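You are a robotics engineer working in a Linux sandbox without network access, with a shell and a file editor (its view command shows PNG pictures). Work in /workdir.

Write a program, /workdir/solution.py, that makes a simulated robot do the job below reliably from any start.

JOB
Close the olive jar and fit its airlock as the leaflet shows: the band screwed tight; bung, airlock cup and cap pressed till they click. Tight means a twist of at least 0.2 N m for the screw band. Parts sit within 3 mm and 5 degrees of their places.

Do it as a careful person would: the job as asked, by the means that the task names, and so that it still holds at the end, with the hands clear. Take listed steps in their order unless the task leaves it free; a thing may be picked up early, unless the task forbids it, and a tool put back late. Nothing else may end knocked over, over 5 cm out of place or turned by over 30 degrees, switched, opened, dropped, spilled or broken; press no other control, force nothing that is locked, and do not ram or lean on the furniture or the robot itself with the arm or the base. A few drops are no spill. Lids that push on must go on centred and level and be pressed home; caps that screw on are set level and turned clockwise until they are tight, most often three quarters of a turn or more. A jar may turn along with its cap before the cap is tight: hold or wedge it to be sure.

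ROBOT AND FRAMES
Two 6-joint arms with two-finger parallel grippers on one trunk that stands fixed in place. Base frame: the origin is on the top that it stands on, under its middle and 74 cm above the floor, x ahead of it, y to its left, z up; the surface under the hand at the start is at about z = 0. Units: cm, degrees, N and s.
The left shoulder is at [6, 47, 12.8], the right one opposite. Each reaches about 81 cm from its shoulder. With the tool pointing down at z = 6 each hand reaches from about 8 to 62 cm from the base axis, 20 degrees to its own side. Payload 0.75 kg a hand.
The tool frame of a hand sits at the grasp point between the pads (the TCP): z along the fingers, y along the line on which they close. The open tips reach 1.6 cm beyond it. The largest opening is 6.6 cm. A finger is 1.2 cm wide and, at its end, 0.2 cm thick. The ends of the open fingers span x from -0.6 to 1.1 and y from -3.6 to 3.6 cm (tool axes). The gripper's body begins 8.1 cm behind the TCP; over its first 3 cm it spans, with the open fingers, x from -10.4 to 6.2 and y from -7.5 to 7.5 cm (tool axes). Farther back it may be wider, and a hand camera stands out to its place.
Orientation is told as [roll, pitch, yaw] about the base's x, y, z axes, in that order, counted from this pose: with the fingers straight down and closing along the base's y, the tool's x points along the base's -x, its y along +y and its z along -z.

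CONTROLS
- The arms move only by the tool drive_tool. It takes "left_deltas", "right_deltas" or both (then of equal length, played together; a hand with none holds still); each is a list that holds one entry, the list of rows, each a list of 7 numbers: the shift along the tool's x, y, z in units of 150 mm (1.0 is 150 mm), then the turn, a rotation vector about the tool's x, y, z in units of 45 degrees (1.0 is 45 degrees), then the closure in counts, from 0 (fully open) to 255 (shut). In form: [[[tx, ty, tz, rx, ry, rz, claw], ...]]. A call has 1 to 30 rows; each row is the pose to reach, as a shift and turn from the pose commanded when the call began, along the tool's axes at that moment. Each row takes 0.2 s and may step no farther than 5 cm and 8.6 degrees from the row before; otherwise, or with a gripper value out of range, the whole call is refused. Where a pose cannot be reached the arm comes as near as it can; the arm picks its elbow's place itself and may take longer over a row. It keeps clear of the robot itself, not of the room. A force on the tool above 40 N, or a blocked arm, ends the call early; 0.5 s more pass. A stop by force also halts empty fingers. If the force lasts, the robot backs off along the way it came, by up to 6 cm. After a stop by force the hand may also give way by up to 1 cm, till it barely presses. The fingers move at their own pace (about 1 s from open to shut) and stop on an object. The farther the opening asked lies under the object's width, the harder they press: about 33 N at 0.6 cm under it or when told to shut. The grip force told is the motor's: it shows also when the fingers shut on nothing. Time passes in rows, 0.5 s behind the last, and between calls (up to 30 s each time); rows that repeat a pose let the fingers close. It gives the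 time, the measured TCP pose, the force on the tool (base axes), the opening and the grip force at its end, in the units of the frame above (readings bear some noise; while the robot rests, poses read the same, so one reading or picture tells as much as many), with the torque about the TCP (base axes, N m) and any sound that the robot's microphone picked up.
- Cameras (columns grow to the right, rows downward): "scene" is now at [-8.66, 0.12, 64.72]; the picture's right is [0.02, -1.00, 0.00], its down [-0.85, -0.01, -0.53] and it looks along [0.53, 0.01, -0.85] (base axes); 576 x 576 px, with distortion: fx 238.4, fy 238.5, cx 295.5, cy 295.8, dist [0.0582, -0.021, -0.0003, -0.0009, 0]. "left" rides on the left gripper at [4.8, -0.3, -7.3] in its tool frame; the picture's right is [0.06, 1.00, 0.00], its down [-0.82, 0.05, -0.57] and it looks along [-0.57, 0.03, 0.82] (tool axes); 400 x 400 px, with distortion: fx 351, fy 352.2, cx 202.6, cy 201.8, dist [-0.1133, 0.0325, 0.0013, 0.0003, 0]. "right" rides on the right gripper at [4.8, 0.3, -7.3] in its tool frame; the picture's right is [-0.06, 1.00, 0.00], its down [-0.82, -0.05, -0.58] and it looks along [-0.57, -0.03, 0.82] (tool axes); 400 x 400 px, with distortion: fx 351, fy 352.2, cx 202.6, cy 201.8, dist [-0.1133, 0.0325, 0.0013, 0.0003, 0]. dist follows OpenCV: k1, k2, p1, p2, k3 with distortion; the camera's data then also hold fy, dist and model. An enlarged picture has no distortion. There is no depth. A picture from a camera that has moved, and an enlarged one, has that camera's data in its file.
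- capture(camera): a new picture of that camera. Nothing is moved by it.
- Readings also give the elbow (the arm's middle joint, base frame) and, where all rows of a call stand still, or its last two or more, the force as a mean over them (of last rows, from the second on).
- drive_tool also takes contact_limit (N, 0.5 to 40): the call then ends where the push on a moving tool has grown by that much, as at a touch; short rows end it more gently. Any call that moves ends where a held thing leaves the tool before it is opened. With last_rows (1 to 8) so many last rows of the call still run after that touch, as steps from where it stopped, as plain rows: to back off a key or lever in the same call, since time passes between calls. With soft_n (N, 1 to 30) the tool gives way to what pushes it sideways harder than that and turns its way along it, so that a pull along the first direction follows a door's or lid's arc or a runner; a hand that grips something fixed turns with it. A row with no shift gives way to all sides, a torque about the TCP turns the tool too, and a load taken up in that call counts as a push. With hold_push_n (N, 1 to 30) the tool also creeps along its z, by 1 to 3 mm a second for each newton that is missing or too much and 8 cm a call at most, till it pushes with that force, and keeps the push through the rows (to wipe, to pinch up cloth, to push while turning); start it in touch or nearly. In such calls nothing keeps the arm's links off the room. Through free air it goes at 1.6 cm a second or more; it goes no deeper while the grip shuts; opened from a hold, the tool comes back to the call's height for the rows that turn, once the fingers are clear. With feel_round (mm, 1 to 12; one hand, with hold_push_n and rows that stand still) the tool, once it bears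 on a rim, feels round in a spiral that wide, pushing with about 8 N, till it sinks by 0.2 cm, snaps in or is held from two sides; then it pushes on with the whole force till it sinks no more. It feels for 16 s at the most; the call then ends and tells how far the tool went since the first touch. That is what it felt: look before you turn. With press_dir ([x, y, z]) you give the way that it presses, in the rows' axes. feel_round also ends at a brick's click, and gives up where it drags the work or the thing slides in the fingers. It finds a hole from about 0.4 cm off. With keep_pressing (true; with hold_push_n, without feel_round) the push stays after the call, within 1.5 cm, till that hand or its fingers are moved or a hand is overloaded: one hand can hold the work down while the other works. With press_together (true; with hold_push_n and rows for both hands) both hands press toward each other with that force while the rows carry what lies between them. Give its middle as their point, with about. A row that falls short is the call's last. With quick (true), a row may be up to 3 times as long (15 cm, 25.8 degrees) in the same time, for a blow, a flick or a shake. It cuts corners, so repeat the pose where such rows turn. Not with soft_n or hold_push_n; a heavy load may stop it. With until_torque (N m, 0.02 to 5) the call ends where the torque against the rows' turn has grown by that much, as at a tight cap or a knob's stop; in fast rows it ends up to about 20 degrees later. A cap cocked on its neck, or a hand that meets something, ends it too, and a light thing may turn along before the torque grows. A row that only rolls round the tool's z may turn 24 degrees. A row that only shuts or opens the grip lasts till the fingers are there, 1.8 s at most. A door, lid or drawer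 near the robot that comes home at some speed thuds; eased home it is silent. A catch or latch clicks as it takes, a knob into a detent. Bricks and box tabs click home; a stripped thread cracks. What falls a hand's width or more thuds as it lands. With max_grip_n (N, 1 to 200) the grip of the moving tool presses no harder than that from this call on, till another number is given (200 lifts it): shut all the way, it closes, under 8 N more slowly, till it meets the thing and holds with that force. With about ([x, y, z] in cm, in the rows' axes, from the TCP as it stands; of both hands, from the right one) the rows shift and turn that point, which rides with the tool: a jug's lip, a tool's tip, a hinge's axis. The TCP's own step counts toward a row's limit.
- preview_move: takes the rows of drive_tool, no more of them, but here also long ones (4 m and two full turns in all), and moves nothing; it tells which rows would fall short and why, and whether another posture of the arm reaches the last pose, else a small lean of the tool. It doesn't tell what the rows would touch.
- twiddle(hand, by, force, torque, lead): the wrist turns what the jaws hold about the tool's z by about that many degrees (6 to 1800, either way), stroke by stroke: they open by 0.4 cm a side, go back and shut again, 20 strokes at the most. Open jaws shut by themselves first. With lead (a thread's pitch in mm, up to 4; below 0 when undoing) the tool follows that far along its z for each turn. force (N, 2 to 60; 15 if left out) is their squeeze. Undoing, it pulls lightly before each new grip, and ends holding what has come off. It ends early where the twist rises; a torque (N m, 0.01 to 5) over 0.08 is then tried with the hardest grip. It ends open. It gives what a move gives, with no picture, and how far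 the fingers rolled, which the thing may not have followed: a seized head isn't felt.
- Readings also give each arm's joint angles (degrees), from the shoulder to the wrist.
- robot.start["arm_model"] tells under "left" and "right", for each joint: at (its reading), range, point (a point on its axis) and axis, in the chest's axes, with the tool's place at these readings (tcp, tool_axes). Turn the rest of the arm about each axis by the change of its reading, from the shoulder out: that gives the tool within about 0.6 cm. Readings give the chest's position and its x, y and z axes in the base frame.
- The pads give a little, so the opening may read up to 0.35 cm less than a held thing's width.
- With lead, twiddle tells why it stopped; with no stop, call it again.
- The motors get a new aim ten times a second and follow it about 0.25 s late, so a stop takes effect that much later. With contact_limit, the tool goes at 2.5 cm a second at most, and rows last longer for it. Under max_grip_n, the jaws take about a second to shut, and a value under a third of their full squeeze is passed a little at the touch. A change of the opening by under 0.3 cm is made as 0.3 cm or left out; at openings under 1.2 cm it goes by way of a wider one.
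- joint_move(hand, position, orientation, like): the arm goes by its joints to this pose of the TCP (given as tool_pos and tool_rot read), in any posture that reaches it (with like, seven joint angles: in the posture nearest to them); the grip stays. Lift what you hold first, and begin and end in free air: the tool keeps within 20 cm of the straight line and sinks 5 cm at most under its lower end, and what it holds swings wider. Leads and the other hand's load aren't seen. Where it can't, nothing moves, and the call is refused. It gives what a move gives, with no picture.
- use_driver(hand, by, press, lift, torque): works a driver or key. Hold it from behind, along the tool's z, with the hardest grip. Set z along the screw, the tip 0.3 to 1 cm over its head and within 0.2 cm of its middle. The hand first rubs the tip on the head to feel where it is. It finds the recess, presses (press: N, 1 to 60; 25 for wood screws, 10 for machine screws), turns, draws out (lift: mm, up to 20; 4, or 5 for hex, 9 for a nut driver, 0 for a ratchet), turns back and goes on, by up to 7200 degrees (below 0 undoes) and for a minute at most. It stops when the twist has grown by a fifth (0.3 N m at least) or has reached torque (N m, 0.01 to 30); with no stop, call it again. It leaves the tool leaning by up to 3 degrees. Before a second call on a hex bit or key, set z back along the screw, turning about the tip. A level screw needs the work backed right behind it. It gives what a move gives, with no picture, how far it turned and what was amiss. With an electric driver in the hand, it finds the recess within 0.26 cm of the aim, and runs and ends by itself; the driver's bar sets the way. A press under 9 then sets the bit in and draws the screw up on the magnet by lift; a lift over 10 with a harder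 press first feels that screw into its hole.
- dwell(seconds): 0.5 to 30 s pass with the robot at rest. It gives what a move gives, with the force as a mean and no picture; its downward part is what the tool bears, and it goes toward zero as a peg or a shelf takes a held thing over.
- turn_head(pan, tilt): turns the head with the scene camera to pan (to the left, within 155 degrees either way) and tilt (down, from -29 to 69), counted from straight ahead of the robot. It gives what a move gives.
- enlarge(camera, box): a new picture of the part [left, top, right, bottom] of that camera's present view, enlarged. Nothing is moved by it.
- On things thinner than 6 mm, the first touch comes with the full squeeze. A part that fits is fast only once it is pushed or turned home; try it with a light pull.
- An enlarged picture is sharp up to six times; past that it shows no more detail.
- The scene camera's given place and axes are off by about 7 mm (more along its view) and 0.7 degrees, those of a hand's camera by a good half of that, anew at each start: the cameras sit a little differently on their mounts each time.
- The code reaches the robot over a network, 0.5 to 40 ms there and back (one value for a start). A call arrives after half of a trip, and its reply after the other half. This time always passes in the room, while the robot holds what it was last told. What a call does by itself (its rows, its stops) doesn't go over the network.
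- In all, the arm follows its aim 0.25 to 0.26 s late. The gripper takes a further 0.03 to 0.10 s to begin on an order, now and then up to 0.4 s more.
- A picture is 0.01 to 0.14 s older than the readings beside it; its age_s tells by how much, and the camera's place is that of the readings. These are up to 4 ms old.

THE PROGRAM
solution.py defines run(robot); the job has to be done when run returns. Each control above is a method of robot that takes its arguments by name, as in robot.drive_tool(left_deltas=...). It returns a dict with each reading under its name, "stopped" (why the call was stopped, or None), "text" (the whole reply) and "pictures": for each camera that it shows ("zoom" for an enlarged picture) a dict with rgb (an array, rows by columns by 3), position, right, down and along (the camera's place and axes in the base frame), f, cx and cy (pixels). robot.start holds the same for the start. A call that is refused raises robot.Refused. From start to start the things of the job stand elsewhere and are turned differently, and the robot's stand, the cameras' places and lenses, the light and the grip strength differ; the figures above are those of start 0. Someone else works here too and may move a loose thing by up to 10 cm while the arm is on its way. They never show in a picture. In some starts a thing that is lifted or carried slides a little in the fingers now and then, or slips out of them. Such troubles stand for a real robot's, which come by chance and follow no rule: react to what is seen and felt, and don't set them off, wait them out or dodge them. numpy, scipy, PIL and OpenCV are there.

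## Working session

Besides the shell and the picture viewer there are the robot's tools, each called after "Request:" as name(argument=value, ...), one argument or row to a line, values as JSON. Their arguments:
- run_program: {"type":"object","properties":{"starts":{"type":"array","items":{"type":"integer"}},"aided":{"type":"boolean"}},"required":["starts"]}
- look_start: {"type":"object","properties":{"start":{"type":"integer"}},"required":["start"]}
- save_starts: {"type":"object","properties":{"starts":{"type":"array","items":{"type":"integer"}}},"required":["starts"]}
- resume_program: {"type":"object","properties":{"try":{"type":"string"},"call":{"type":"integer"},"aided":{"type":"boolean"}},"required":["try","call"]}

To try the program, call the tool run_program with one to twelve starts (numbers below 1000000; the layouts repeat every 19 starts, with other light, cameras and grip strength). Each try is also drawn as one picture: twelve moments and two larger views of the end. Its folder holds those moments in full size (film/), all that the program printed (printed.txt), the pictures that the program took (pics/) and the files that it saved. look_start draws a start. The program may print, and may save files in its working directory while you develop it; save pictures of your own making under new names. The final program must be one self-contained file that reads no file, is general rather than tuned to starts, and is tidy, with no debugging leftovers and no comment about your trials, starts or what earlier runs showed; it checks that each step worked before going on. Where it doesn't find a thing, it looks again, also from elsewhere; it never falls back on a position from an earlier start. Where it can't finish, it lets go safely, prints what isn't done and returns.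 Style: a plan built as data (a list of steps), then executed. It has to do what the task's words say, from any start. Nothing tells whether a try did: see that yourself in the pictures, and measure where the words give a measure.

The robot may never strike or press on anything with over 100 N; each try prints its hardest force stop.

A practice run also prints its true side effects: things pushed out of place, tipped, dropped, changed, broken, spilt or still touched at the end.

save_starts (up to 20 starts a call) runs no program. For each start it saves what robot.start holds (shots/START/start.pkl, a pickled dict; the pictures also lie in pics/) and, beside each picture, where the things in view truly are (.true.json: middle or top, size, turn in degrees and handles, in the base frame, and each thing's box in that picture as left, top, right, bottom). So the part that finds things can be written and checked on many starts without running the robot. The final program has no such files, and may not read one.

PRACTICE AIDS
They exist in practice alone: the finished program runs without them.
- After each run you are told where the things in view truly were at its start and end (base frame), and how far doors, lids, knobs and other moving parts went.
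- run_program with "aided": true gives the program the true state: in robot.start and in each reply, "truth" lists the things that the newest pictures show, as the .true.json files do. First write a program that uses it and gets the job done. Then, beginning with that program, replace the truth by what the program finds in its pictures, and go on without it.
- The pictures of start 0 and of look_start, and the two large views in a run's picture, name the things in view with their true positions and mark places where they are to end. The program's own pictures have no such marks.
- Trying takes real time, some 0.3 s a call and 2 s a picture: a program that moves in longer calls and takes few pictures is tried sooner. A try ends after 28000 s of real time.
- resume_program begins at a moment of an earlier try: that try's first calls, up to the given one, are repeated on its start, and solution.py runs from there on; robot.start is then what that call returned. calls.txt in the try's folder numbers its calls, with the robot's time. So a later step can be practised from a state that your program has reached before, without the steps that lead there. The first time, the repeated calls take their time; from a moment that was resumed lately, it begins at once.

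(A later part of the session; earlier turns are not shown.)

```bash
cd /workdir; cat src/d_chart.py src/e_arm.py
```

```text
# ---------------------------------------------------------------- finding things on the table

CELL = 0.25
TABLE = np.stack(np.meshgrid(np.arange(-14, 68, CELL), np.arange(-66, 66, CELL), 0.0, indexing="ij"), -1)[:, :, 0]
LEAFLET_WIDTH, LEAFLET_DEPTH, LEAFLET_HEIGHT = 42.0, 19.5, 27.0


def reshaped(mask, operation, radius):
    kernel = cv2.getStructuringElement(cv2.MORPH_ELLIPSE, (2 * int(radius / CELL) + 1,) * 2)
    return cv2.morphologyEx(mask.astype(np.uint8), operation, kernel) > 0


def patches(mask, least, most=np.inf):
    """The connected patches of a mask whose area lies in that range, the largest first."""
    labels = cv2.connectedComponents(mask.astype(np.uint8))[1]
    areas = np.bincount(labels.ravel()) * CELL ** 2
    return [labels == k for k in np.argsort(-areas) if k and least < areas[k] < most]


class Chart:
    """The table top as one view shows it; bulk is what is neither wood nor small enough to be a part."""

    def __init__(self, view):
        self.view = view
        pixels = view.project(TABLE).astype(np.float32)
        self.seen = view.inside(pixels, 2) & ((TABLE - view.eye) @ view.axes[:, 2] > 5.0)
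        self.logs = cv2.remap(view.logs(1.0), pixels, None, cv2.INTER_LINEAR)
        self.red, self.blue, self.light = np.moveaxis(view.tones(self.logs), -1, 0)
        wood = self.seen & (np.abs(self.red) < 0.16) & (np.abs(self.blue) < 0.18) & (self.light > -0.5)
        self.wood = np.any(patches(reshaped(wood, cv2.MORPH_OPEN, 0.5), 60.0) + [np.zeros_like(wood)], axis=0)
        self.bulk = reshaped(~self.wood, cv2.MORPH_OPEN, 4.0)

    def lifted(self, point, height):
        """Where the view's ray to a point has that height."""
        eye = self.view.eye
        return eye + (point - eye) * (height - eye[2]) / (point[2] - eye[2])

    def resting(self, name, slant, azimuth, point):
        """The part resting on the table with its middle in the direction of a point."""
        body = Body(((name, 0.0),), SHAPES[name].foot_height(slant) * UP, slanted(slant, azimuth))
        return body.moved(self.lifted(point, body.middle[2]) - body.middle)

    def identify(self, name, patch):
        """The attitude and place in which the part explains a patch best; its support tells how well."""
        point, near = TABLE[patch].mean(0), reshaped(patch, cv2.MORPH_DILATE, 3.0) & self.seen
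        view = self.view.around(spread(self.lifted(point, 1.5)[None], 7.5))

        def overlap(body):
            covered = body.cast(view.eye, unit(TABLE[near] - view.eye))[1] >= 0
            return (covered & patch[near]).sum() / (covered | patch[near]).sum()

        found, close = [], view.eye[2] < 25.0
        for slant in SHAPES[name].rests:
            lying = bool(slant % 180)
            guesses = [self.resting(name, slant, azimuth, point) for azimuth in range(0, 360, 30 if lying else 360)]
            for guess in sorted(guesses, key=overlap, reverse=True)[:12 if close else 4]:
                if overlap(guess) > 0.3 and not any(body.support > 0.85 and body.detail > 0.55 for body in found):
                    body = fit(view, guess, 1.2, 1.0, 10.0 if lying else 3.0 if close else 1.0)
                    found.append(replace(self.resting(name, slant, bearing(body.axis), body.middle), detail=body.detail,
                                         support=(body.support + overlap(body)) / 2 - 0.06 * guess.upset))
        return max(found, key=lambda body: body.credit, default=None)

    def parts(self, names, room):
        """All that may be one of the named parts, leaving out the jar's neck and what is on it."""
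        free = ~self.bulk
        for height in np.linspace(14.5, room.stack_top, 10):
            middle = self.lifted(room.things["jar"].at(height), 0.0)
            free &= np.linalg.norm(TABLE - middle, axis=2) > 2.6 * self.view.eye[2] / (self.view.eye[2] - height)
        found = []
        for name in names:
            like = (self.view.likeness(self.logs, SHAPES[name].tint) > 0.5) & free
            like = reshaped(like, cv2.MORPH_CLOSE, 0.5)
            found += [self.identify(name, patch) for patch in patches(like, 3.0, 60.0)[:3]]
        return [body for body in found if body and body.support > 0.68 and room.plausible(body)]

    def jars(self, known):
        """All that may be the jar: the outline of its glass round a patch of dark olives or a known place."""
        green = self.seen & (np.abs(self.blue) < 0.25) & (np.abs(self.red + 0.13) < 0.17)
        places, found = list(known), []
        for dark in (-0.55, -0.35):
            olives = reshaped(reshaped(green & (self.light < dark), cv2.MORPH_CLOSE, 1.0), cv2.MORPH_OPEN, 3.0)
            places += [flat(self.lifted(TABLE[patch].mean(0), 9.0)) for patch in patches(olives, 50.0, 400.0)
                       if np.median(self.light[patch]) > -1.2 and np.median(self.red[patch]) < -0.04]
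        for place in places:
            guess = Body((("glass", 0.0),), place)
            shown = self.view.inside(self.view.project(guess.hull())).mean()
            if shown > 0.7:
                glass = fit(self.view.around(spread(guess.hull(), 5.0)), guess, 3.5, 1.5, 0.1)
                foot = flat(self.lifted(glass.at(16.5), 16.5))
                found.append(Body((("jar", 0.0),), foot, support=shown * glass.support))
        return [jar for jar in found if jar.support > 0.55]

    def holder(self):
        """The wooden block, told by its dark hole, as a column."""
        for patch in patches(self.seen & (self.light < -0.6), 0.3, 3.0):
            ring = reshaped(patch, cv2.MORPH_DILATE, 1.75) & ~reshaped(patch, cv2.MORPH_DILATE, 0.75)
            if self.wood[ring].mean() > 0.85 and np.median(self.red[ring]) > 0.03:
                return [(*self.lifted(TABLE[patch].mean(0), 2.2)[:2], 4.6, 2.2)]
        return []

    def leaflet(self):
        """The tent of white card behind its front edge, as columns."""
        paper = self.bulk & self.seen & (self.blue > 0.12) & ((self.light > -0.35) | (self.logs[..., 0] > 5.4))
        for patch in patches(reshaped(reshaped(paper, cv2.MORPH_CLOSE, 2.0), cv2.MORPH_OPEN, 3.0), 100.0)[:1]:
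            hull = cv2.approxPolyDP(cv2.convexHull(np.float32(TABLE[patch][:, :2])), 1.0, True)[:, 0]
            corners = np.column_stack([hull, np.zeros(len(hull))])
            sides = np.roll(corners, -1, 0) - corners
            front = np.argmax((np.cross(UP, sides) * unit(flat(corners - self.view.eye))).sum(1))
            middle, along = corners[front] + sides[front] / 2, unit(sides[front])
            half = max(LEAFLET_WIDTH - np.linalg.norm(sides[front]) / 2 - 3.0, LEAFLET_WIDTH / 2)
            return [(*(middle + a * along + share * LEAFLET_DEPTH * np.cross(UP, along))[:2], 1.5,
                     LEAFLET_HEIGHT * min(1.15 - abs(2 * share - 1), 1.0))
                    for a in np.linspace(-half, half, 20) for share in np.linspace(0.05, 0.95, 7)]
        return []


def sorted_out(candidates):
    """The best candidate for each part, no two of them in one place."""
    things = {}
    for body in sorted(candidates, key=lambda body: -body.support):
        if all(np.linalg.norm(body.middle - other.middle) > 2.5 for other in things.values()):
            things.setdefault(body.name, body)
    return things

# ---------------------------------------------------------------- the arms

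TOOL_DOWN = np.diag([-1.0, 1.0, -1.0])
UPPER_ARM, FOREARM, HAND_LENGTH, WRIST_REACH = np.array([6.0, 0.0, 30.0]), 30.0, 20.0, 60.3
JOINT_LOW = np.array([-173.0, -102.0, 20.0, -173.0, 5.0, -173.0])
JOINT_HIGH = np.array([173.0, 68.0, 172.0, 173.0, 124.0, 173.0])
JOINT_SLACK = np.array([1.1, 2.8, 1.7, 1.5, 1.5, 1.5])
JOINT_STIFFNESS = np.array([43.0, 265.0, 227.0, 10.0, 37.0, 10.0])
SHOULDER, ELBOW = 1, 2
FULL_OPENING = 6.6


class Trouble(Exception):
    """Something did not go as it should."""


def confirmed(body, least=0.5):
    if body.support < least:
        raise Trouble(f"the {body.name} is not where it was expected")
    return body


def tool_axes(azimuth, tilt):
    """Fingers down, leaning by tilt towards the azimuth; they close across it, the camera trails."""
    return turn((0, 0, azimuth)) @ turn((0, -tilt, 0)) @ TOOL_DOWN


def frame_round(pixels, size, least):
    """A square box inside the picture that holds the pixels."""
    low, high = np.clip(pixels.min(0), 0, size), np.clip(pixels.max(0), 0, size)
    side = int(np.clip((high - low).max(), least, size.min()))
    corner = np.clip((low + high - side) / 2, 0, size - side).astype(int)
    return [int(v) for v in (*corner, *(corner + side))]


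class Arm:
    """Kinematics of one arm; lean is how the tool truly stands against its reading, in the arm's plane."""

    def __init__(self, side, shoulder):
        self.side, self.shoulder = side, np.array(shoulder, float)
        self.sense = -1.0 if side == "left" else 1.0
        self.lean = np.zeros(3)
        self.caution = 0.0              # more room that plans leave it, once it has fallen short of a pose

    def fall_short(self):
        self.caution = min(self.caution + 1.0, 3.0)
        raise Trouble(f"the {self.side} arm does not reach its goal")

    def plane(self, pos):
        return turn((0, 0, bearing(pos - self.shoulder)))

    def lean_at(self, pos):
        return turn(self.plane(pos) @ self.lean)

    def chain(self, q):
        """Elbow, wrist, TCP, tool axes and the six joint axes."""
        waist = turn((0, 0, self.sense * q[0]))
        elbow = self.shoulder + waist @ turn((0, q[1], 0)) @ UPPER_ARM
        forearm = waist @ turn((0, q[1] + q[2], 0)) @ turn((0, 0, self.sense * q[3]))
        wrist = elbow + FOREARM * forearm[:, 2]
        axes = forearm @ turn((0, q[4], 0)) @ turn((0, 0, self.sense * q[5]))
        hinges = [self.sense * UP, waist[:, 1], waist[:, 1], self.sense * forearm[:, 2], forearm[:, 1],
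                  self.sense * axes[:, 2]]
        tcp = wrist + HAND_LENGTH * axes[:, 2]
        return elbow, wrist, tcp, self.lean_at(tcp) @ axes, np.array(hinges)

    def forward(self, q):
        return self.chain(q)[2:4]

    def jacobian(self, q):
        """Shift (cm) and turn (degrees) of the TCP for a degree of each joint."""
        elbow, wrist, tcp, _, hinges = self.chain(q)
        pivots = np.array([self.shoulder, self.shoulder, elbow, wrist, wrist, wrist])
        return np.column_stack([np.radians(np.cross(hinges, tcp - pivots)), hinges]).T

    def reach(self, pos, axes):
        """From the shoulder to the wrist, as the readings have it."""
        return pos - HAND_LENGTH * self.lean_at(pos).T @ axes[:, 2] - self.shoulder

    def inverse(self, pos, axes, spare=0.0):
        """Joint angles with the elbow up, or None unless the pose is in reach with so many cm to spare."""
        reach, axes = self.reach(pos, axes), self.lean_at(pos).T @ axes
        upper, distance = np.linalg.norm(UPPER_ARM), np.linalg.norm(reach)
        if not 5.0 < distance < WRIST_REACH - spare:
            return None
        crook = angle(UP, UPPER_ARM)
        bend = np.degrees(np.arccos((distance ** 2 - upper ** 2 - FOREARM ** 2) / (2 * upper * FOREARM)))
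        lift = np.degrees(np.arccos((distance ** 2 + upper ** 2 - FOREARM ** 2) / (2 * upper * distance)))
        q = [self.sense * bearing(reach), angle(UP, reach) - lift - crook, bend + crook]
        rest = (turn((0, 0, bearing(reach))) @ turn((0, q[1] + q[2], 0))).T @ axes
        q += [self.sense * bearing(rest[:, 2]), angle(UP, rest[:, 2]), self.sense * bearing(rest[2] * (-1, 1, 0))]
        q, margin = np.array(q), min(3 * spare, 7.0)
        return q if np.all((q >= JOINT_LOW + margin) & (q <= JOINT_HIGH - margin)) else None

    def drawn_in(self, pos, axes, spare):
        """The pose, shifted level towards the shoulder if it is not in reach with so many cm to spare."""
        reach = self.reach(pos, axes)
        most = np.sqrt(max((WRIST_REACH - spare) ** 2 - reach[2] ** 2, 0.0))
        return pos - max(sideways(reach) - most, 0.0) * unit(flat(reach)), axes

    def glide(self, pose, point, step, count, resting):
        """Poses that shift and turn a point of the tool by equal steps, as well as may be with some joints at rest.

        The big joints have so much friction that they would not follow small changes anyway."""
        q, poses = self.inverse(*pose), []
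        if q is None:
            self.fall_short()
        lever, moving = (point - pose[0]) @ pose[1], np.delete(np.arange(6), resting)
        for _ in range(4 * count):
            axes, jacobian = self.forward(q)[1], self.jacobian(q)
            jacobian[:3] += np.radians(np.cross(jacobian[3:].T, axes @ lever).T)
            weight = np.diag([1.0, 1.0, 1.0 if len(moving) > 4 else 0.0, 0.0, 0.0, 0.0])
            weight[3:, 3:] = 0.1 * (np.eye(3) - 0.95 * np.outer(axes[:, 1], axes[:, 1]))
            q[moving] += np.linalg.lstsq(weight @ jacobian[:, moving], weight @ step / 4, rcond=1e-4)[0]
            poses.append(self.forward(q))
        return poses[3::4]

    def reaching(self, point, axes, at=(0.0, 0.0, 0.0)):
        """A pose that has the point at that place of the tool's frame, tilted as little as the arm needs."""
        for tilt in sorted(range(-30, 64, 3), key=abs):
            tilted = turn(-tilt * self.plane(point)[:, 1]) @ axes
            if self.inverse(point - tilted @ at, tilted, 2.5) is not None:
                return point - tilted @ at, tilted
        return point - axes @ at, axes


def line(start, goal, step):
    """Poses along the straight way between two poses."""
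    shift, rotation = goal[0] - start[0], turn_vector(goal[1] @ start[1].T)
    count = int(max(np.linalg.norm(shift) / step, np.linalg.norm(rotation) / min(7.0, 5 * step))) + 1
    return [(start[0] + shift * k / count, turn(rotation * k / count) @ start[1]) for k in range(1, count + 1)]


class Hand(Arm):
    """One arm with its gripper and camera; load is what it holds, in the tool's frame."""

    def __init__(self, link, side):
        start = link.robot.start
        super().__init__(side, np.add(start["arm_model"][side]["point"][1], start["chest position"]))
        self.link, self.claw, self.load = link, 0.0, None
        self.strain = np.zeros(6)
        self.camera = View(start["pictures"][side])
        self.camera.eye = (self.camera.eye - self.pos) @ self.axes
        self.camera.axes = self.axes.T @ self.camera.axes
        self.mount, self.calibrated = np.zeros(3), False
        rest = flat(self.shoulder) + (22.0, 4.0 * self.sense, 32.0)
        self.home = rest, tool_axes(bearing(rest - self.shoulder), 0.0)

    def reading(self, name):
        return self.link.state[f"{self.side}_{name}"]

    @property
    def pos(self):
        return np.array(self.reading("tool_pos"), float)

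    @property
    def read_axes(self):
        return Rotation.from_euler("xyz", self.reading("tool_rot"), degrees=True).as_matrix() @ TOOL_DOWN

    @property
    def axes(self):
        return self.lean_at(self.pos) @ self.read_axes

    @property
    def pose(self):
        return self.pos, self.axes

    @property
    def joints(self):
        return np.delete(np.array(self.reading("joint angles"), float), 2)

    @property
    def opening(self):
        return float(self.reading("grip_width"))

    @property
    def parked(self):
        return np.linalg.norm(self.pos - self.home[0]) < 4.0

    @property
    def held(self):
        return self.load and self.load.moved(self.pos, self.axes, np.zeros(3))

    @held.setter
    def held(self, body):
        self.load = body and body.moved(-self.pos, self.axes.T, self.pos)

    # -- moving

    def play(self, poses, **options):
        """Run through poses, told against the present reading; gives the last reply.

        The arm is never stretched out fully, for its elbow could swing through and stay there."""
        now, *reaches = (np.linalg.norm(self.reach(*pose)) for pose in (self.pose, *poses))
        if max(reaches) > max(now + 0.1, WRIST_REACH - 0.6):
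            self.fall_short()
        poses = [(self.pos, self.read_axes)] + [(pos, self.lean_at(pos).T @ axes) for pos, axes in poses]
        for first in range(0, len(poses) - 1, 30):
            pos, axes = poses[first]
            rows = [[*(axes.T @ (p - pos) / 15.0), *(turn_vector(axes.T @ a) / 45.0), self.claw]
                    for p, a in poses[first + 1:first + 31]]
            reply = self.link.call("drive_tool", **{self.side + "_deltas": [np.array(rows).tolist()]}, **options)
            if reply["stopped"]:
                self.strain[:] = 0.0
                if "left the tool" in reply["stopped"]:
                    self.load = None
                    raise Trouble(f"the {self.side} hand has lost what it held")
                if not {"contact_limit", "until_torque", "feel_round"} & set(options):
                    raise Trouble(f"the {self.side} arm {reply['stopped']}")
                break
            if "out of reach" in reply["text"]:
                self.fall_short()
        return reply

    def shift(self, shift, step=1.5, **options):
        return self.play(line(self.pose, (self.pos + shift, self.axes), step), **options)

    def stroke(self, pos, axes):
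        """Come down on a pose with every joint sliding the same way each time, so that friction repeats."""
        q = self.inverse(pos, axes)
        jacobian = self.jacobian(self.joints if q is None else q)
        way = np.where(np.linalg.lstsq(jacobian, np.r_[-UP, 0, 0, 0], rcond=1e-3)[0] < -0.5, -1.0, 1.0)
        way[SHOULDER] = 1.0
        way[3] = -1.0 if jacobian[:3, 0] @ jacobian[:3, 3] > 0 else 1.0
        back = -jacobian @ (way * JOINT_SLACK)
        high = self.drawn_in(pos + flat(back[:3]) + max(back[2], 2.0) * UP, turn(back[3:]) @ axes, 1.5)
        self.play(line(self.pose, high, 2.5) + [high] + line(high, (pos, axes), 0.8))

    def settle(self, pos, axes, within):
        """Stroke until the reading is that near to the pose, sideways."""
        for _ in range(6):
            self.stroke(pos, axes)
            if sideways(pos - self.pos) < within and abs(pos[2] - self.pos[2]) < 0.5:
                break
            within *= 1.15

    def bear_down(self, depth, force=0.0):
        """Go straight down, then wind up the soft joints just so that they push straight down with a force."""
        down, count = np.r_[-UP, 0, 0, 0], int(abs(depth) / 0.35) + 1
        rising = np.linalg.lstsq(self.jacobian(self.joints), down, rcond=1e-3)[0][SHOULDER] < 0
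        point = self.held.middle if self.load else self.fingers().middle
        way = self.glide(self.pose, point, down * depth / count, count, [SHOULDER] if rising else [])
        q = self.inverse(*way[-1])
        q = self.joints if q is None else q
        torque = np.degrees(self.jacobian(q)[2]) / 100.0 * -force
        aim = q + np.degrees(torque / JOINT_STIFFNESS)
        self.play(way + line(way[-1], self.forward(aim), 0.5))
        self.strain += aim - self.joints

    def nudge(self, shift):
        """Shift the tool by a few mm, adding to the command until the joints' friction gives way."""
        goal = self.pos + shift
        for _ in range(8):
            if (goal - self.pos) @ unit(shift) > 0.04:
                self.shift(0.6 * flat(goal - self.pos), 0.1)

    def feel(self, width):
        """Push down lightly and feel round in a spiral of so many mm until the tool sinks."""
        self.play([self.pose] * 2, hold_push_n=5.0, feel_round=width, press_dir=(-UP @ self.read_axes).tolist())

    def twist(self, point, degrees, torque):
        """Turn clockwise about a point, up to a torque; gives how far it went and whether it met that torque."""
        before = bearing(self.axes[:, 1])
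        way = self.glide(self.pose, point, np.r_[0, 0, 0, -UP * degrees / 30], 30, [SHOULDER, ELBOW])
        stopped = self.play(way, until_torque=torque)["stopped"]
        return (before - bearing(self.axes[:, 1]) + 90.0) % 360.0 - 90.0, "torque grew" in (stopped or "")

    def ease(self):
        """Take back what the command has gone beyond the touch."""
        pos, axes = self.forward(self.joints - self.strain)
        self.strain[:] = 0.0
        self.play(line(self.pose, self.drawn_in(pos + 0.3 * UP, axes, 1.0), 0.8))

    def retreat(self):
        """Get clear of whatever the hand is at, as well as the arm can."""
        with suppress(Trouble):
            if not self.load:
                self.let_go(0.6)
        with suppress(Trouble):
            self.ease()
        with suppress(Trouble):
            rise = np.clip(35.0 - self.pos[2], 0.0, 4.0) * UP
            self.play(line(self.pose, self.reaching(*self.drawn_in(self.pos + rise, self.axes, 2.6)), 1.5))

    def grip(self, opening, force=200.0):
        self.claw = float(np.clip(255.0 * (1 - opening / FULL_OPENING), 0, 255))
        self.play([self.pose] * 2, max_grip_n=force)

    def let_go(self, by):
        self.load = None
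        self.grip(min(self.opening + by, FULL_OPENING))

    # -- looking

    def fingers(self):
        return Fingers(self.pos, self.axes, self.opening)

    def view(self, points=None):
        """A picture from the hand, enlarged round the given points."""
        box = None
        if points is not None:
            box = frame_round(self.camera.project((points - self.pos) @ self.axes - self.mount), self.camera.size, 100)
        view = View(self.link.picture(self.side, box), self.camera.white)
        lean = self.lean_at(self.pos)
        view.eye = self.pos + lean @ (view.eye - self.pos) + self.axes @ self.mount
        view.axes = lean @ view.axes
        view.fingers = self.fingers().shadows(view)
        return view

    def calibrate(self):
        """Learn the camera's colour cast from the table, and its true place from the open fingers."""
        view = self.view()
        self.camera.white = view.white = table_white(view)
        found = fit(view, self.fingers(), 1.8, 2.5, 0.5)
        if found.support > 0.6:
            self.mount -= (found.pos - self.pos) @ self.axes
        self.calibrated = True

    def refit_load(self, view, others=()):
        """Measure anew how the part sits in the fingers, in which it may have given way, slid or swung."""
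        pads, hinge = self.pos + (FINGER_TIP - 0.4) * self.axes[:, 2], self.axes[:, 1]
        ovals, bulge = SHAPES[self.load.name].ovals, np.cross(hinge, self.held.axis)
        if len(ovals) > 1:
            give = 0.55 * np.outer(bulge, bulge) - np.outer(hinge, hinge)
            shapes = [replace(self.held, squash=np.eye(3) + oval * give) for oval in ovals]
            self.held = max(shapes, key=lambda body: fit(view, body, 0.7, 0.5, 3.0, others).support)
        guesses = [self.held.moved(0.0, turn(swung * hinge), pads) for swung in (0, 13, -13, 26, -26, 40, -40)]
        body = best_fit(view, guesses, 0.7, 8.0, others)
        if np.linalg.norm(body.middle - self.held.middle) > 2.5:
            raise Trouble(f"the {body.name} is not in the {self.side} hand")
        self.held = confirmed(body, 0.35 if fill(view, body, others) > 0.8 else 0.55)
        return self.held

    def level(self, body):
        """Learn the tool's lean from a body that is known to rest as usual; gives the body set right."""
        correction = swing(body.axis, slanted(SHAPES[body.parts[0][0]].rests[0], bearing(body.axis)))
        self.lean += correction @ self.plane(self.pos)
        return body.moved(0.0, turn(correction), self.pos)


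class Link:
    """The robot, with its latest readings."""

    def __init__(self, robot):
        self.robot, self.state, self.clicks = robot, dict(robot.start), 0
        self.hands = [Hand(self, side) for side in ("left", "right")]

    def call(self, name, **arguments):
        try:
            reply = getattr(self.robot, name)(**arguments)
        except self.robot.Refused as refusal:
            raise Trouble(f"the robot refused: {refusal}") from refusal
        self.state.update(reply)
        self.clicks += any(text.startswith("heard") and "snap" in text for text in reply["text"].splitlines())
        return reply

    def picture(self, camera, box=None):
        if box is None:
            return self.call("capture", camera=camera)["pictures"][camera]
        return self.call("enlarge", camera=camera, box=box)["pictures"]["zoom"]
```

```bash
cd /workdir; cat src/f_room.py src/g_plan.py; sed -n 1,290p src/h_job.py
```

```text
# ---------------------------------------------------------------- the room

def block(*spans):
    """Points that fill a box."""
    lines = [np.linspace(low, high, int((high - low) / 3.0) + 2) for low, high in spans]
    return np.stack(np.meshgrid(*lines), -1).reshape(-1, 3)


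GRIPPER_BODY = np.vstack([block((-3.5, 3.5), (-7.5, 7.5), (-13.5, -8.1)), block((-10.4, -4), (-2.5, 2.5), (-13, -8.1)),
                          block((3, 6.4), (-1.6, 1.6), (-11, -6.5)), block((-3, 3), (-3.5, 3.5), (-23, -15))])
SAFE = 2.2


class Room:
    """What stands on the table; obstacles are upright columns, as rows of x, y, radius and top."""

    def __init__(self, hands):
        self.things, self.fixtures, self.stack_top = {}, np.zeros((0, 4)), SHAPES["jar"].height
        self.in_vain = []               # where hands have gone for a part since one was last taken
        self.robot = np.array([(0, 0, 6, 3), (0, 0, 2.8, 70)]
                              + [(*hand.shoulder[:2], *size) for hand in hands for size in ((10, 2), (8, 20))])

    def on_table(self, point, radius):
        """Whether a thing of that radius can stand there."""
        apart = np.linalg.norm(self.robot[:, :2] - point[:2], axis=1) - self.robot[:, 2]
        return bool(apart.min() > radius and -8.0 < point[0] < 62.0 and abs(point[1]) < 58.0)

    def plausible(self, body):
        """Whether a part can lie there: on the table, and not where hands have gone for it in vain again and again."""
        visits = sum(sideways(body.middle - place) < 2.0 for place in self.in_vain)
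        return self.on_table(body.middle, -2.0) and visits < 3

    def columns(self, without, caution):
        rows = []
        for name, body in self.things.items():
            if name in without:
                continue
            if name == "jar":
                rows += [(*body.pos[:2], *size) for size in ((5.75, 12.5), (4.6, 14.2), (3.0, self.stack_top))]
            else:
                low, high = body.span
                top = np.ptp(body.hull()[:, 2]) if body.loose else body.hull()[:, 2].max()
                rows += [(*body.at(z)[:2], body.radius, top) for z in (low + 0.5, (low + high) / 2, high - 0.5)]
        return np.vstack([self.robot + (0, 0, caution, 0), self.fixtures, np.reshape(rows, (-1, 4))])

    def gaps(self, points, without=(), caution=0.0):
        """The distance from each point to the nearest obstacle."""
        columns = self.columns(without, caution)
        aside = np.linalg.norm(points[:, None, :2] - columns[:, :2], axis=2) - columns[:, 2]
        above = points[:, 2:] - columns[:, 3]
        return np.where((aside > 0) & (above > 0), np.hypot(aside, above), np.maximum(aside, above)).min(1)

    def clearance(self, hand, pose, opening=FULL_OPENING, touched=(), load=None, sag=0.0, margin=0.0):
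        """How freely the arm stands at a pose, SAFE being just enough; the fingers may touch some things."""
        q = hand.inverse(*pose)
        if q is None:
            return -np.inf
        elbow, wrist = hand.chain(q)[:2]
        pose = (pose[0] - sag * UP, pose[1])
        body = pose[0] + GRIPPER_BODY @ pose[1].T
        fingers = Fingers(*pose, opening)
        ends = [fingers.corner(side, x, 1, back) for side in (1, -1) for x in (1, -1) for back in (0, 1.5, 3, 5, 7)]
        if load is not None:
            ends += list(pose[0] + load.hull() @ pose[1].T)
        things = min(self.gaps(body, (), hand.caution).min(), self.gaps(np.array(ends), touched).min() + 1.5,
                     self.gaps(np.linspace(elbow, wrist, 8)).min() - 3.5)
        return min(things - margin, 2 * body[:, 2].min() - 0.6)

    def route(self, hand, goal):
        """A free way for the hand: up, over by its joints, if need be drawn in to its shoulder, and down."""
        def freedom(poses, sag=0.0):
            return min(self.clearance(hand, pose, hand.opening, load=hand.load, sag=sag) for pose in poses)

        best, most = None, -np.inf
        for drawn, level in product((0.0, 7.0), (10.0, 16.0, 22.0, 27.0, 32.0, 37.0)):
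            ends = [hand.reaching(pos + max(level - pos[2], 0.0) * UP, axes) for pos, axes in (hand.pose, goal)]
            via = [(pos + drawn * unit(flat(hand.shoulder - pos)), axes) for pos, axes in ends]
            stops = [hand.inverse(*pose) for pose in (ends[0], *via, ends[1])]
            if any(q is None for q in stops):
                continue
            joints = np.vstack([np.linspace(a, b, int(max(abs(b - a)) / 1.5) + 2) for a, b in zip(stops, stops[1:])])
            over = [ends[0], *thinned([hand.forward(q) for q in joints]), ends[1]]
            up, down = line(hand.pose, ends[0], 3.0), line(ends[1], goal, 3.0)
            rising = freedom(up)
            free = min(freedom(over, 3.5), freedom(down), SAFE if rising >= freedom([hand.pose]) - 0.3 else rising)
            if free > most + 0.1 * drawn:
                best, most = up + over + down, free
            if most > SAFE - 0.5:
                break
        if most < 0.0:
            raise Trouble(f"there is no free way for the {hand.side} arm")
        return best


def thinned(poses):
    """As few of the poses as the robot's longest step allows."""
    kept = [poses[0]]
    for pose, (pos, axes) in zip(poses[1:], poses[2:]):
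        if np.linalg.norm(pos - kept[-1][0]) > 4.2 or np.linalg.norm(turn_vector(axes @ kept[-1][1].T)) > 8.0:
            kept.append(pose)
    return kept[1:] + poses[-1:]



# ---------------------------------------------------------------- the plan

@dataclass(frozen=True)
class Part:
    """How a part is held and where it belongs."""
    name: str
    seat: float                 # height of its foot above the jar's when it is home
    entry: float                # the same where it first meets what lies below
    sits_on: tuple              # what the camera aims by; it goes into or over the last of them
    pinch: float                # where the pads take it, above its foot
    width: float                # how wide it is there
    force: float                # the grip
    upset: tuple                # pinch, width and grip when it has fallen over
    push: float = 0.0           # the push with which it is set in
    feel: float = 0.0           # how many mm wide the hand feels round if it catches on a rim
    short: float = 0.0          # how far above its seat the hand stops
    proud: float = 0.4          # how high it may still stand when it is let go
    play: float = 0.4           # how far off the axis it may be then
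    astray: float = 0.45        # how far off the axis it may be once it is let go
    askew: float = 8.0          # how far from upright it may be then
    release: float = 1.0        # how far the fingers open to let it go
    tips: float = 0.0           # the opening with which the finger tips press on its top
    bore: float = 0.0           # its inner radius, if it is held by its wall
    bite: float = 0.4           # how far the finger tips pass the pinch
    past: tuple = (0.5, 3.3, 11.0)      # where in the tool's frame the camera sees the jar's top past it
    look: tuple = (1.6, 0.0)            # how far above its entry and how far back it waits for a close look
    hover: float = 0.45                 # how far above its entry it is brought into line
    pitches: tuple = (15, 20, 25, 30, 10, 5, 0)     # angles between its axis and the tool, the best first

    @property
    def top(self):
        return self.seat + SHAPES[self.name].height

    @property
    def aside(self):
        """The pinch's distance from its axis."""
        return self.bore and self.bore + self.width / 2

    def suiting(self, body):
        """The hold for the way the body lies."""
        return replace(self, **dict(zip(("pinch", "width", "force"), self.upset))) if body.upset else self

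    def gape(self, body):
        """How far the fingers open to take the body: only a little where it lies down in something."""
        sunk = not body.loose and body.at(self.pinch)[2] < self.entry
        return min(self.width + (self.release if sunk else 2.2), FULL_OPENING)

    def pose(self, body, axes, clear=0.0):
        """The TCP's pose for holding the body, raised by clear."""
        pinch = body.at(self.pinch) + self.aside * axes[:, 1]
        return pinch - (FINGER_TIP - self.bite) * axes[:, 2] + clear * UP, axes


PARTS = {part.name: part for part in (
    Part("weight", 13.08, 16.5, ("jar",), 1.9, 1.8, 30.0, (0.45, 4.2, 8.0),
         proud=0.6, play=0.2, astray=0.28, askew=5.0, release=0.6, pitches=(5, 10, 15, 0, 20, 25)),
    Part("seal", 15.9, 16.5, ("jar",), 0.75, 0.72, 8.0, (0.22, 0.3, 15.0),
         push=6.0, proud=1.0, play=0.45, askew=12.0, release=0.8, tips=4.2, bore=1.88),
    Part("lid", 16.1, 16.7, ("seal",), 1.65, 2.58, 30.0, (0.69, 5.2, 8.0),
         push=4.0, feel=2.0, proud=0.15, play=0.3, askew=3.5),
    Part("band", 15.27, 16.9, ("seal", "lid"), 0.85, 6.0, 30.0, (0.45, 6.0, 15.0),
         feel=3.0, short=0.65, proud=0.92, play=0.3, askew=5.0, past=(-3.0, 0.0, 6.5),
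         pitches=(5, 0, 10, -10, -15, -20, 15, 20, 25)),
    Part("bung", 17.1, 18.3, ("band", "lid"), 1.9, 2.8, 30.0, (1.7, 2.8, 8.0),
         feel=4.0, short=0.55, proud=0.85, askew=12.0, tips=1.7),
    Part("cup", 17.9, 19.7, ("bung",), 2.45, 3.6, 15.0, (2.6, 3.6, 8.0),
         short=0.1, proud=1.2, play=0.7, astray=0.9, release=1.5, tips=3.15, bite=0.8,
         past=(-1.0, 4.5, 11.0), look=(0.6, 2.0), pitches=(55, 60)),
    Part("float", 20.35, 24.9, ("bung", "cup"), 3.1, 2.2, 8.0, (2.0, 2.2, 8.0),
         short=2.15, proud=2.8, play=0.13, astray=0.8, release=0.4),
    Part("cap", 23.98, 24.9, ("bung", "cup"), 0.8, 4.18, 8.0, (0.3, 4.18, 8.0),
         push=3.0, proud=0.7, tips=2.5, hover=1.25),
)}
ORDER = list(PARTS)

PLAN = [
    ("put", "weight"),
    ("put", "seal"), ("flatten", "seal"),
    ("put", "lid"),
    ("put", "band"), ("screw", "band"),
    ("put", "bung"), ("click", "bung"),
    ("put", "cup"), ("click", "cup"),
    ("put", "float"), ("centre", "float"),
    ("put", "cap"), ("click", "cap"),
]


# ---------------------------------------------------------------- the job

IN_VIEW = np.array([-1.0, 0.0, 7.5])    # where in the tool's frame an empty hand has what it looks at
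TILTS = range(-40, 51, 5)               # how far the tool can lean just above the table
PLACE_LIMIT = 0.27                      # how far from its place a part may end
STROKE, SCREW_PUSH, SCREW_TORQUE, THREAD = 100.0, 10.0, 0.28, 450.0
JAR_RANGE = 53.5                        # how far from a shoulder the jar may stand for a hand to work upright on it
TROUBLES = 24


def backed(pose, distance):
    """The pose drawn back along the line of sight of the hand's camera."""
    return pose[0] - distance * pose[1] @ (-0.57, 0.0, 0.82), pose[1]


def stack_height(names):
    """How high the jar stands with those parts on it."""
    return max([SHAPES["jar"].height] + [PARTS[name].top for name in names])


def resting(body, slant):
    """The body set on the table at a slant, under where it is."""
    laid = Body(body.parts, SHAPES[body.name].foot_height(slant) * UP, slanted(slant, bearing(body.axis)))
    return laid.moved(flat(body.middle - laid.middle))


class Job:
    def __init__(self, robot):
        self.link = Link(robot)
        self.hands = self.link.hands
        self.room = Room(self.hands)
        self.hold = None                # how the part in hand is held
        self.clicks = {}                # for each part brought to the jar: the clicks that had been heard till then
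        self.descents, self.searches = 0, 0     # counted so that no two go the same way
        self.turned = 0.0               # how far the band has been turned
        self.sightings = {}             # where each hand last saw the jar, for their readings differ
        self.offsets = {}               # how far each seated part is off the axis of what it sits on

    @property
    def jar(self):
        return self.room.things["jar"]

    def seat(self, part):
        return Body(((part.name, 0.0),), self.jar.at(part.seat))

    def stack(self, *names, proud=0.0):
        """The named things as they stand on the jar, the last of them so much above its seat."""
        feet = [(PARTS[name].seat if name in PARTS else 0.0) + proud * (name == names[-1]) for name in names]
        return Body(tuple(zip(names, feet)), self.jar.pos)

    def nearest(self, point):
        return sorted(self.hands, key=lambda hand: np.linalg.norm(hand.shoulder - point))

    def remoteness(self, point):
        return min(sideways(hand.shoulder - point) for hand in self.hands)

    # -- choosing hands and grasps

    def grasp(self, hand, part, body, pitch, rise=5.0, spare=3.0, margin=0.0, suit=lambda axes: True):
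        """The best tool axes that suit for holding the part at a pitch where the body is, or None."""
        best, most = None, -np.inf
        first = bearing(body.axis if sideways(body.axis) > 0.02 else body.pos - hand.shoulder)
        for azimuth in first + np.arange(0, 360, 180 if sideways(body.axis) > 0.4 else 15):
            axes = body.frame() @ tool_axes(azimuth, pitch)
            poses = [part.pose(body, axes, clear) for clear in (0.0, rise / 2, rise)]
            if any(hand.inverse(*pose, spare + hand.caution) is None for pose in poses[::-2]):
                continue
            joints = hand.inverse(*poses[0])
            touched = (part.name, None if body.loose else "jar")
            free = min(self.room.clearance(hand, pose, part.gape(body), touched, margin=margin) for pose in poses)
            merit = min(free, 4.0) - 0.005 * abs(joints[5]) - 0.02 * abs(joints[3])
            if free > SAFE and merit > most and suit(axes):
                best, most = axes, merit
        return best

    def lookouts(self, hand, part, axes, margin=0.0):
        """Free poses near the jar from which the camera sees the jar's top past the held part."""
        x, y, z = part.past
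        for at in ((x, y, z), (x, -y, z + 1.0), (x + 1.0, y / 2 + 2.0, z - 2.0), (x + 1.0, -y / 2 - 2.0, z - 2.0)):
            pose = hand.reaching(self.jar.at(self.room.stack_top), axes, at)
            if self.room.clearance(hand, pose, part.width, load=hand.load, margin=margin) > SAFE:
                yield pose

    def ways_to_seat(self, part):
        """Hands, pitches and tool axes with which the part can be set in its place, the best first.

        Ways that stretch an arm count only where there are no others."""
        def way(hand, pitch, spare):
            return hand, pitch, self.grasp(hand, part, self.seat(part), pitch, part.entry - part.seat + 2.0, spare,
                                           suit=lambda axes: any(self.lookouts(hand, part, axes, 0.5)))

        for spare in (4.0, 3.0, 2.0, 1.0, 0.0):
            ways = [way(hand, pitch, spare) for pitch in part.pitches for hand in self.nearest(self.jar.pos)]
            if ways := [found for found in ways if found[2] is not None]:
                return ways
        raise Trouble(f"no hand can reach the place of the {part.name}")

    def free_spots(self, body, slant):
        """Ways to set the body on the table at a slant, clear of everything, the roomiest first."""
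        grid = np.array([(x, y, 0.0) for x in range(10, 47, 5) for y in range(-35, 36, 5)])
        gaps = self.room.gaps(grid, [body.name])
        merit = np.minimum(gaps, 13.0) - 0.04 * np.linalg.norm(grid - body.middle, axis=1)
        for spot in grid[[i for i in np.argsort(-merit) if gaps[i] > 7.0]]:
            for azimuth in range(0, 360, 30 if slant else 360):
                yield resting(replace(body, axis=slanted(90.0, azimuth)), slant).moved_to(spot)

    def way_down(self, part, body, holders, takers=()):
        """How one of the holders, as (hand, pitch), can set the body down: as nearly as usual as may be, and where
        one of the takers can grasp it."""
        usual = SHAPES[part.name].rests[0]
        for slant in sorted(range(0, 181, 5), key=lambda degrees: abs(degrees - usual - 1)):
            able = [(hand, pitch) for hand, pitch in holders
                    if any(TILTS[0] <= (pitch + side * slant + 180) % 360 - 180 <= TILTS[-1] for side in (1, -1))]
            for spot in self.free_spots(body, slant) if able else ():
                grasps = (self.grasp(hand, part, spot, pitch, spare=4.5, margin=1.0) for hand, pitch in takers)
                if not takers or any(axes is not None for axes in grasps):
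                    for hand, pitch in able[:8]:
                        axes = self.grasp(hand, part, spot, pitch)
                        if axes is not None:
                            return hand, pitch, spot, axes
            if able and takers:
                break
        raise Trouble(f"no hand can bring the {part.name} to a better place")

    def ways_to_lift(self, body, margin):
        """For each hand and pitch with which the body can be taken as it lies: the tool axes."""
        hold = PARTS[body.name].suiting(body)
        pitches = dict.fromkeys((tilt + side * round(body.slant) + 180) % 360 - 180
                                for tilt in sorted(TILTS, key=abs) for side in (1, -1))
        grasps = {(hand, pitch): self.grasp(hand, hold, body, pitch, margin=margin)
                  for pitch in pitches for hand in self.hands}
        return {holder: axes for holder, axes in grasps.items() if axes is not None}

    def way_to_screw(self, part):
        """The hand and the tool axes at the start of a stroke, tilted and turned aside as little as may be."""
        seat = self.seat(part).moved(part.short * UP)
        for tilt, aside in sorted(product(range(0, 45, 2), range(-90, 91, 30)), key=lambda w: w[0] + 0.1 * abs(w[1])):
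            for hand in self.nearest(seat.pos):
                middle = bearing(seat.pos - hand.shoulder) + aside
                stroke = [tool_axes(middle + share * STROKE, tilt) for share in (0.5, 0.0, -0.5)]
                poses = [part.pose(seat, axes, clear) for axes in stroke for clear in (0.0, 3.0)]
                if all(hand.inverse(*pose, 1.8 + hand.caution / 2) is not None
                       and self.room.clearance(hand, pose, touched=["jar"]) > SAFE for pose in poses):
                    return hand, stroke[0]
        raise Trouble(f"no hand can turn the {part.name}")

    def way_to_push(self):
        """A hand, its poses and the goal for a push low on the glass that brings the jar nearer, or None.

        The outer face of an open finger pushes; it looks a little forward, for the finger is a wedge."""
        def cost(way):
            crowding = max(radius + 4.5 - rest.gaps(here + way[None])[0], 0.0)
            length = max(0.1 * sideways(way), 0.6 * sideways(way) - 2.0)
            return max(self.remoteness(here + way), JAR_RANGE - 2.2) + length + 0.4 * crowding

        here, radius, rest = flat(self.jar.pos), SHAPES["glass"].radius, copy(self.room)
        rest.things = {name: body for name, body in self.room.things.items() if name != "jar"}
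        least = min(radius + 1.0, rest.gaps(here[None])[0] - 0.3)
        ways = [far * heading(azimuth) for far in range(3, 14) for azimuth in range(0, 360, 10)]
        ways = [way for way in ways if self.remoteness(here + way) < self.remoteness(here) - 1.0
                and rest.gaps(np.linspace(here, here + way, 8)).min() > least]
        for way, hand, side, tilt in product(sorted(ways, key=cost), self.hands, (1, -1), (60, 70)):
            axes = tool_axes(bearing(way) - 72.0 * side, tilt)
            touch = here - radius * unit(way) + 6.0 * UP - axes @ (0.0, 4.2 * side, -0.9)
            poses = [(touch + far * unit(way), axes) for far in np.linspace(-3.0, sideways(way) + 0.3, 4)]
            if all(hand.inverse(*pose, 2.5) is not None and rest.clearance(hand, pose) > SAFE for pose in poses):
                return hand, poses, here + way
        return None

    # -- getting about

    def travel(self, hand, goal):
        for other in self.hands:
            if other is not hand:
                self.park(other)
        high = hand.reaching(goal[0] + 2.0 * UP, goal[1])
        hand.play(self.room.route(hand, high) + line(high, (goal[0], high[1]), 0.8))

    def park(self, hand):
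        if not hand.parked:
            hand.play(self.room.route(hand, hand.home))

    # -- looking

    def head_charts(self, places):
        """Charts of the whole table and of the parts of it round the places."""
        whole = View(self.link.picture("scene"))
        whole.white = table_white(whole)
        boxes = [frame_round(whole.project([(x, y, 0.0)]), whole.size, 200) for x, y in places]
        return [Chart(whole)] + [Chart(View(self.link.picture("scene", box), whole.white)) for box in boxes]

    def hand_charts(self, places):
        """Charts of the table round the places, one after the other, as a hand sees it from high above."""
        for place in (np.array([x, y, 0.0]) for x, y in places):
            hand = self.nearest(place)[0]
            way, poses = flat(place - hand.shoulder), []
            for out in np.clip(sideways(way) - np.array([2.0, 9.0, 16.0]), 22.0, 42.0):
                tilt = np.degrees(np.arctan2(sideways(way) - out + 5.0, 35.0)) - 17.0
                poses.append((flat(hand.shoulder) + out * unit(way) + 30.0 * UP, tool_axes(bearing(way), tilt)))
            hand.claw = 0.0
            self.travel(hand, max(poses, key=lambda pose: min(self.room.clearance(hand, pose), 2 * SAFE)))
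            yield Chart(hand.view())

    def survey(self):
        """Chart the table from the head: the jar, the things in the way and the parts that lie loose."""
        for hand in self.hands:
            self.park(hand)
        whole, *near = self.head_charts([(24.0, y) for y in (0.0, 28.0, -28.0)])
        known = [flat(self.jar.pos)] if self.room.things else []
        nearby = [place + far * heading(a) for place in known for far in (4.5, 9.0) for a in range(0, 360, 40)]
        from_above = (([chart], known) for chart in self.hand_charts([(25, 0), (40, 10), (40, -10)]))
        for charts, places in chain([([whole, *near], known), ([whole], nearby)], from_above):
            jars = [jar for chart in charts for jar in chart.jars(places) if self.room.on_table(jar.pos, 6.0)]
            if jars:
                break
        else:
            raise Trouble("the jar is not to be seen")
        jar = max(jars, key=lambda body: body.support)
        self.sightings = {hand: pos for hand, pos in self.sightings.items() if sideways(pos - jar.pos) < 2.5}
        holders = [column for chart in near for column in chart.holder() if self.room.on_table(column, 2.0)]
        self.room.fixtures = np.reshape(whole.leaflet() + holders, (-1, 4))
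        self.room.things = {"jar": jar}
        self.room.things.update(sorted_out([body for chart in near for body in chart.parts(PARTS, self.room)]))

    def find(self, name):
        """Where the part lies; if that is not known, the head looks to the table's ends and the hands all over it.

        What turns up in such a search is charted once more from above."""
        def charts():
            yield from self.head_charts([(x, y) for x in (6.0, 48.0) for y in (30.0, -30.0)])[1:]
            self.searches += 1
            places = np.array([1.4 * self.jar.pos[:2], *product((14, 42), (12, -12, 30, -30))])
            yield from self.hand_charts(places + 3.0 * heading(137.5 * self.searches)[:2])

        for chart in charts() if name not in self.room.things else ():
            seen = chart.parts(ORDER[ORDER.index(name):], self.room)
            self.room.things = {**sorted_out(seen), **self.room.things}
            if name in self.room.things:
                above = next(self.hand_charts([self.room.things[name].middle[:2]]))
                self.room.things.update(sorted_out(above.parts([name], self.room)))
                break
        if name not in self.room.things:
            self.room.in_vain.clear()
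            raise Trouble(f"the {name} is nowhere to be seen")
        return self.room.things[name]

    @staticmethod
    def sight(hand, body, reach, lean):
        """Measure a body near where it is expected, and what the hand holds, in one picture; gives body and view."""
        points = [spread(body.hull(), 0.8 * reach + 0.2)] + ([spread(hand.held.hull(), 0.5)] if hand.load else [])
        view = hand.view(np.vstack(points))
        held = [hand.refit_load(view)] if hand.load else []
        seen = fit(view, body, reach, min(0.6 * reach, 1.0), lean, held)
        if body.name == "jar" and reach >= 1.0:
            seen = off_thread(view, seen, lean, held)
        elif len(body.parts) > 1 and lean > 1.0 and seen.support < 0.7:
            guesses = [body.moved(0.0, turn(4.0 * heading(a)), body.at(body.span[1])) for a in range(0, 360, 90)]
            other = max((fit(view, guess, reach, 0.6, lean, held) for guess in guesses), key=lambda found: found.credit)
            seen = other if other.credit > seen.credit + 0.15 else seen
        return seen, view

    def note_jar(self, hand, stack):
        """Take the jar's place from a sighting of what is stacked on it, and the tool's lean from its axis."""
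        self.jar.pos = self.sightings[hand] = hand.level(stack).pos
        return replace(stack, pos=self.jar.pos, axis=UP)

    def recognise(self, hand, body):
        """A part as a first close look shows it, which may be elsewhere or the other way round than was thought."""
        seen, view = self.sight(hand, body, 3.0, 4.0 if body.loose and not body.upset else 5.0)
        if sideways(seen.axis) > 0.5:
            hinge = unit(np.cross(UP, seen.axis))
            guesses = [seen.moved(0.0, turn(end * UP) @ turn(dip * hinge)) for end in (0, 180) for dip in (0, 7, -7)]
            seen = max((fit(view, guess, 2.5, 0.7, 4.0) for guess in guesses),
                       key=lambda found: found.credit + 3.0 * fill(view, found))
        elif body.loose and seen.detail < 0.5:
            flipped = fit(view, seen.moved(0.0, turn((180.0, 0.0, 0.0))), 1.5, 1.0, 4.0)
            seen = flipped if flipped.credit > seen.credit + 0.1 else seen
        if not body.loose and seen.support < 0.75:
            guesses = [seen.moved(step) for step in spread(np.zeros(3), 0.8)]
            seen = max([seen] + [fit(view, guess, 1.5, 1.0, 5.0) for guess in guesses], key=lambda found: found.credit)
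        if body.loose and (seen.support < 0.75 or seen.detail < 0.5):
            charted = Chart(hand.view()).parts([body.name], self.room)
            sightings = [(seen, view)] + [self.sight(hand, other, 1.5, 4.0) for other in charted]
            seen = max(sightings, key=lambda s: s[0].credit + fill(s[1], s[0]) + 0.1 * (s[0] is seen))[0]
        return confirmed(seen, 0.55)

    def hover(self, hand, body, pose_over, within):
        """Look and move until the hand waits at its pose over the body; gives the body as last seen."""
```

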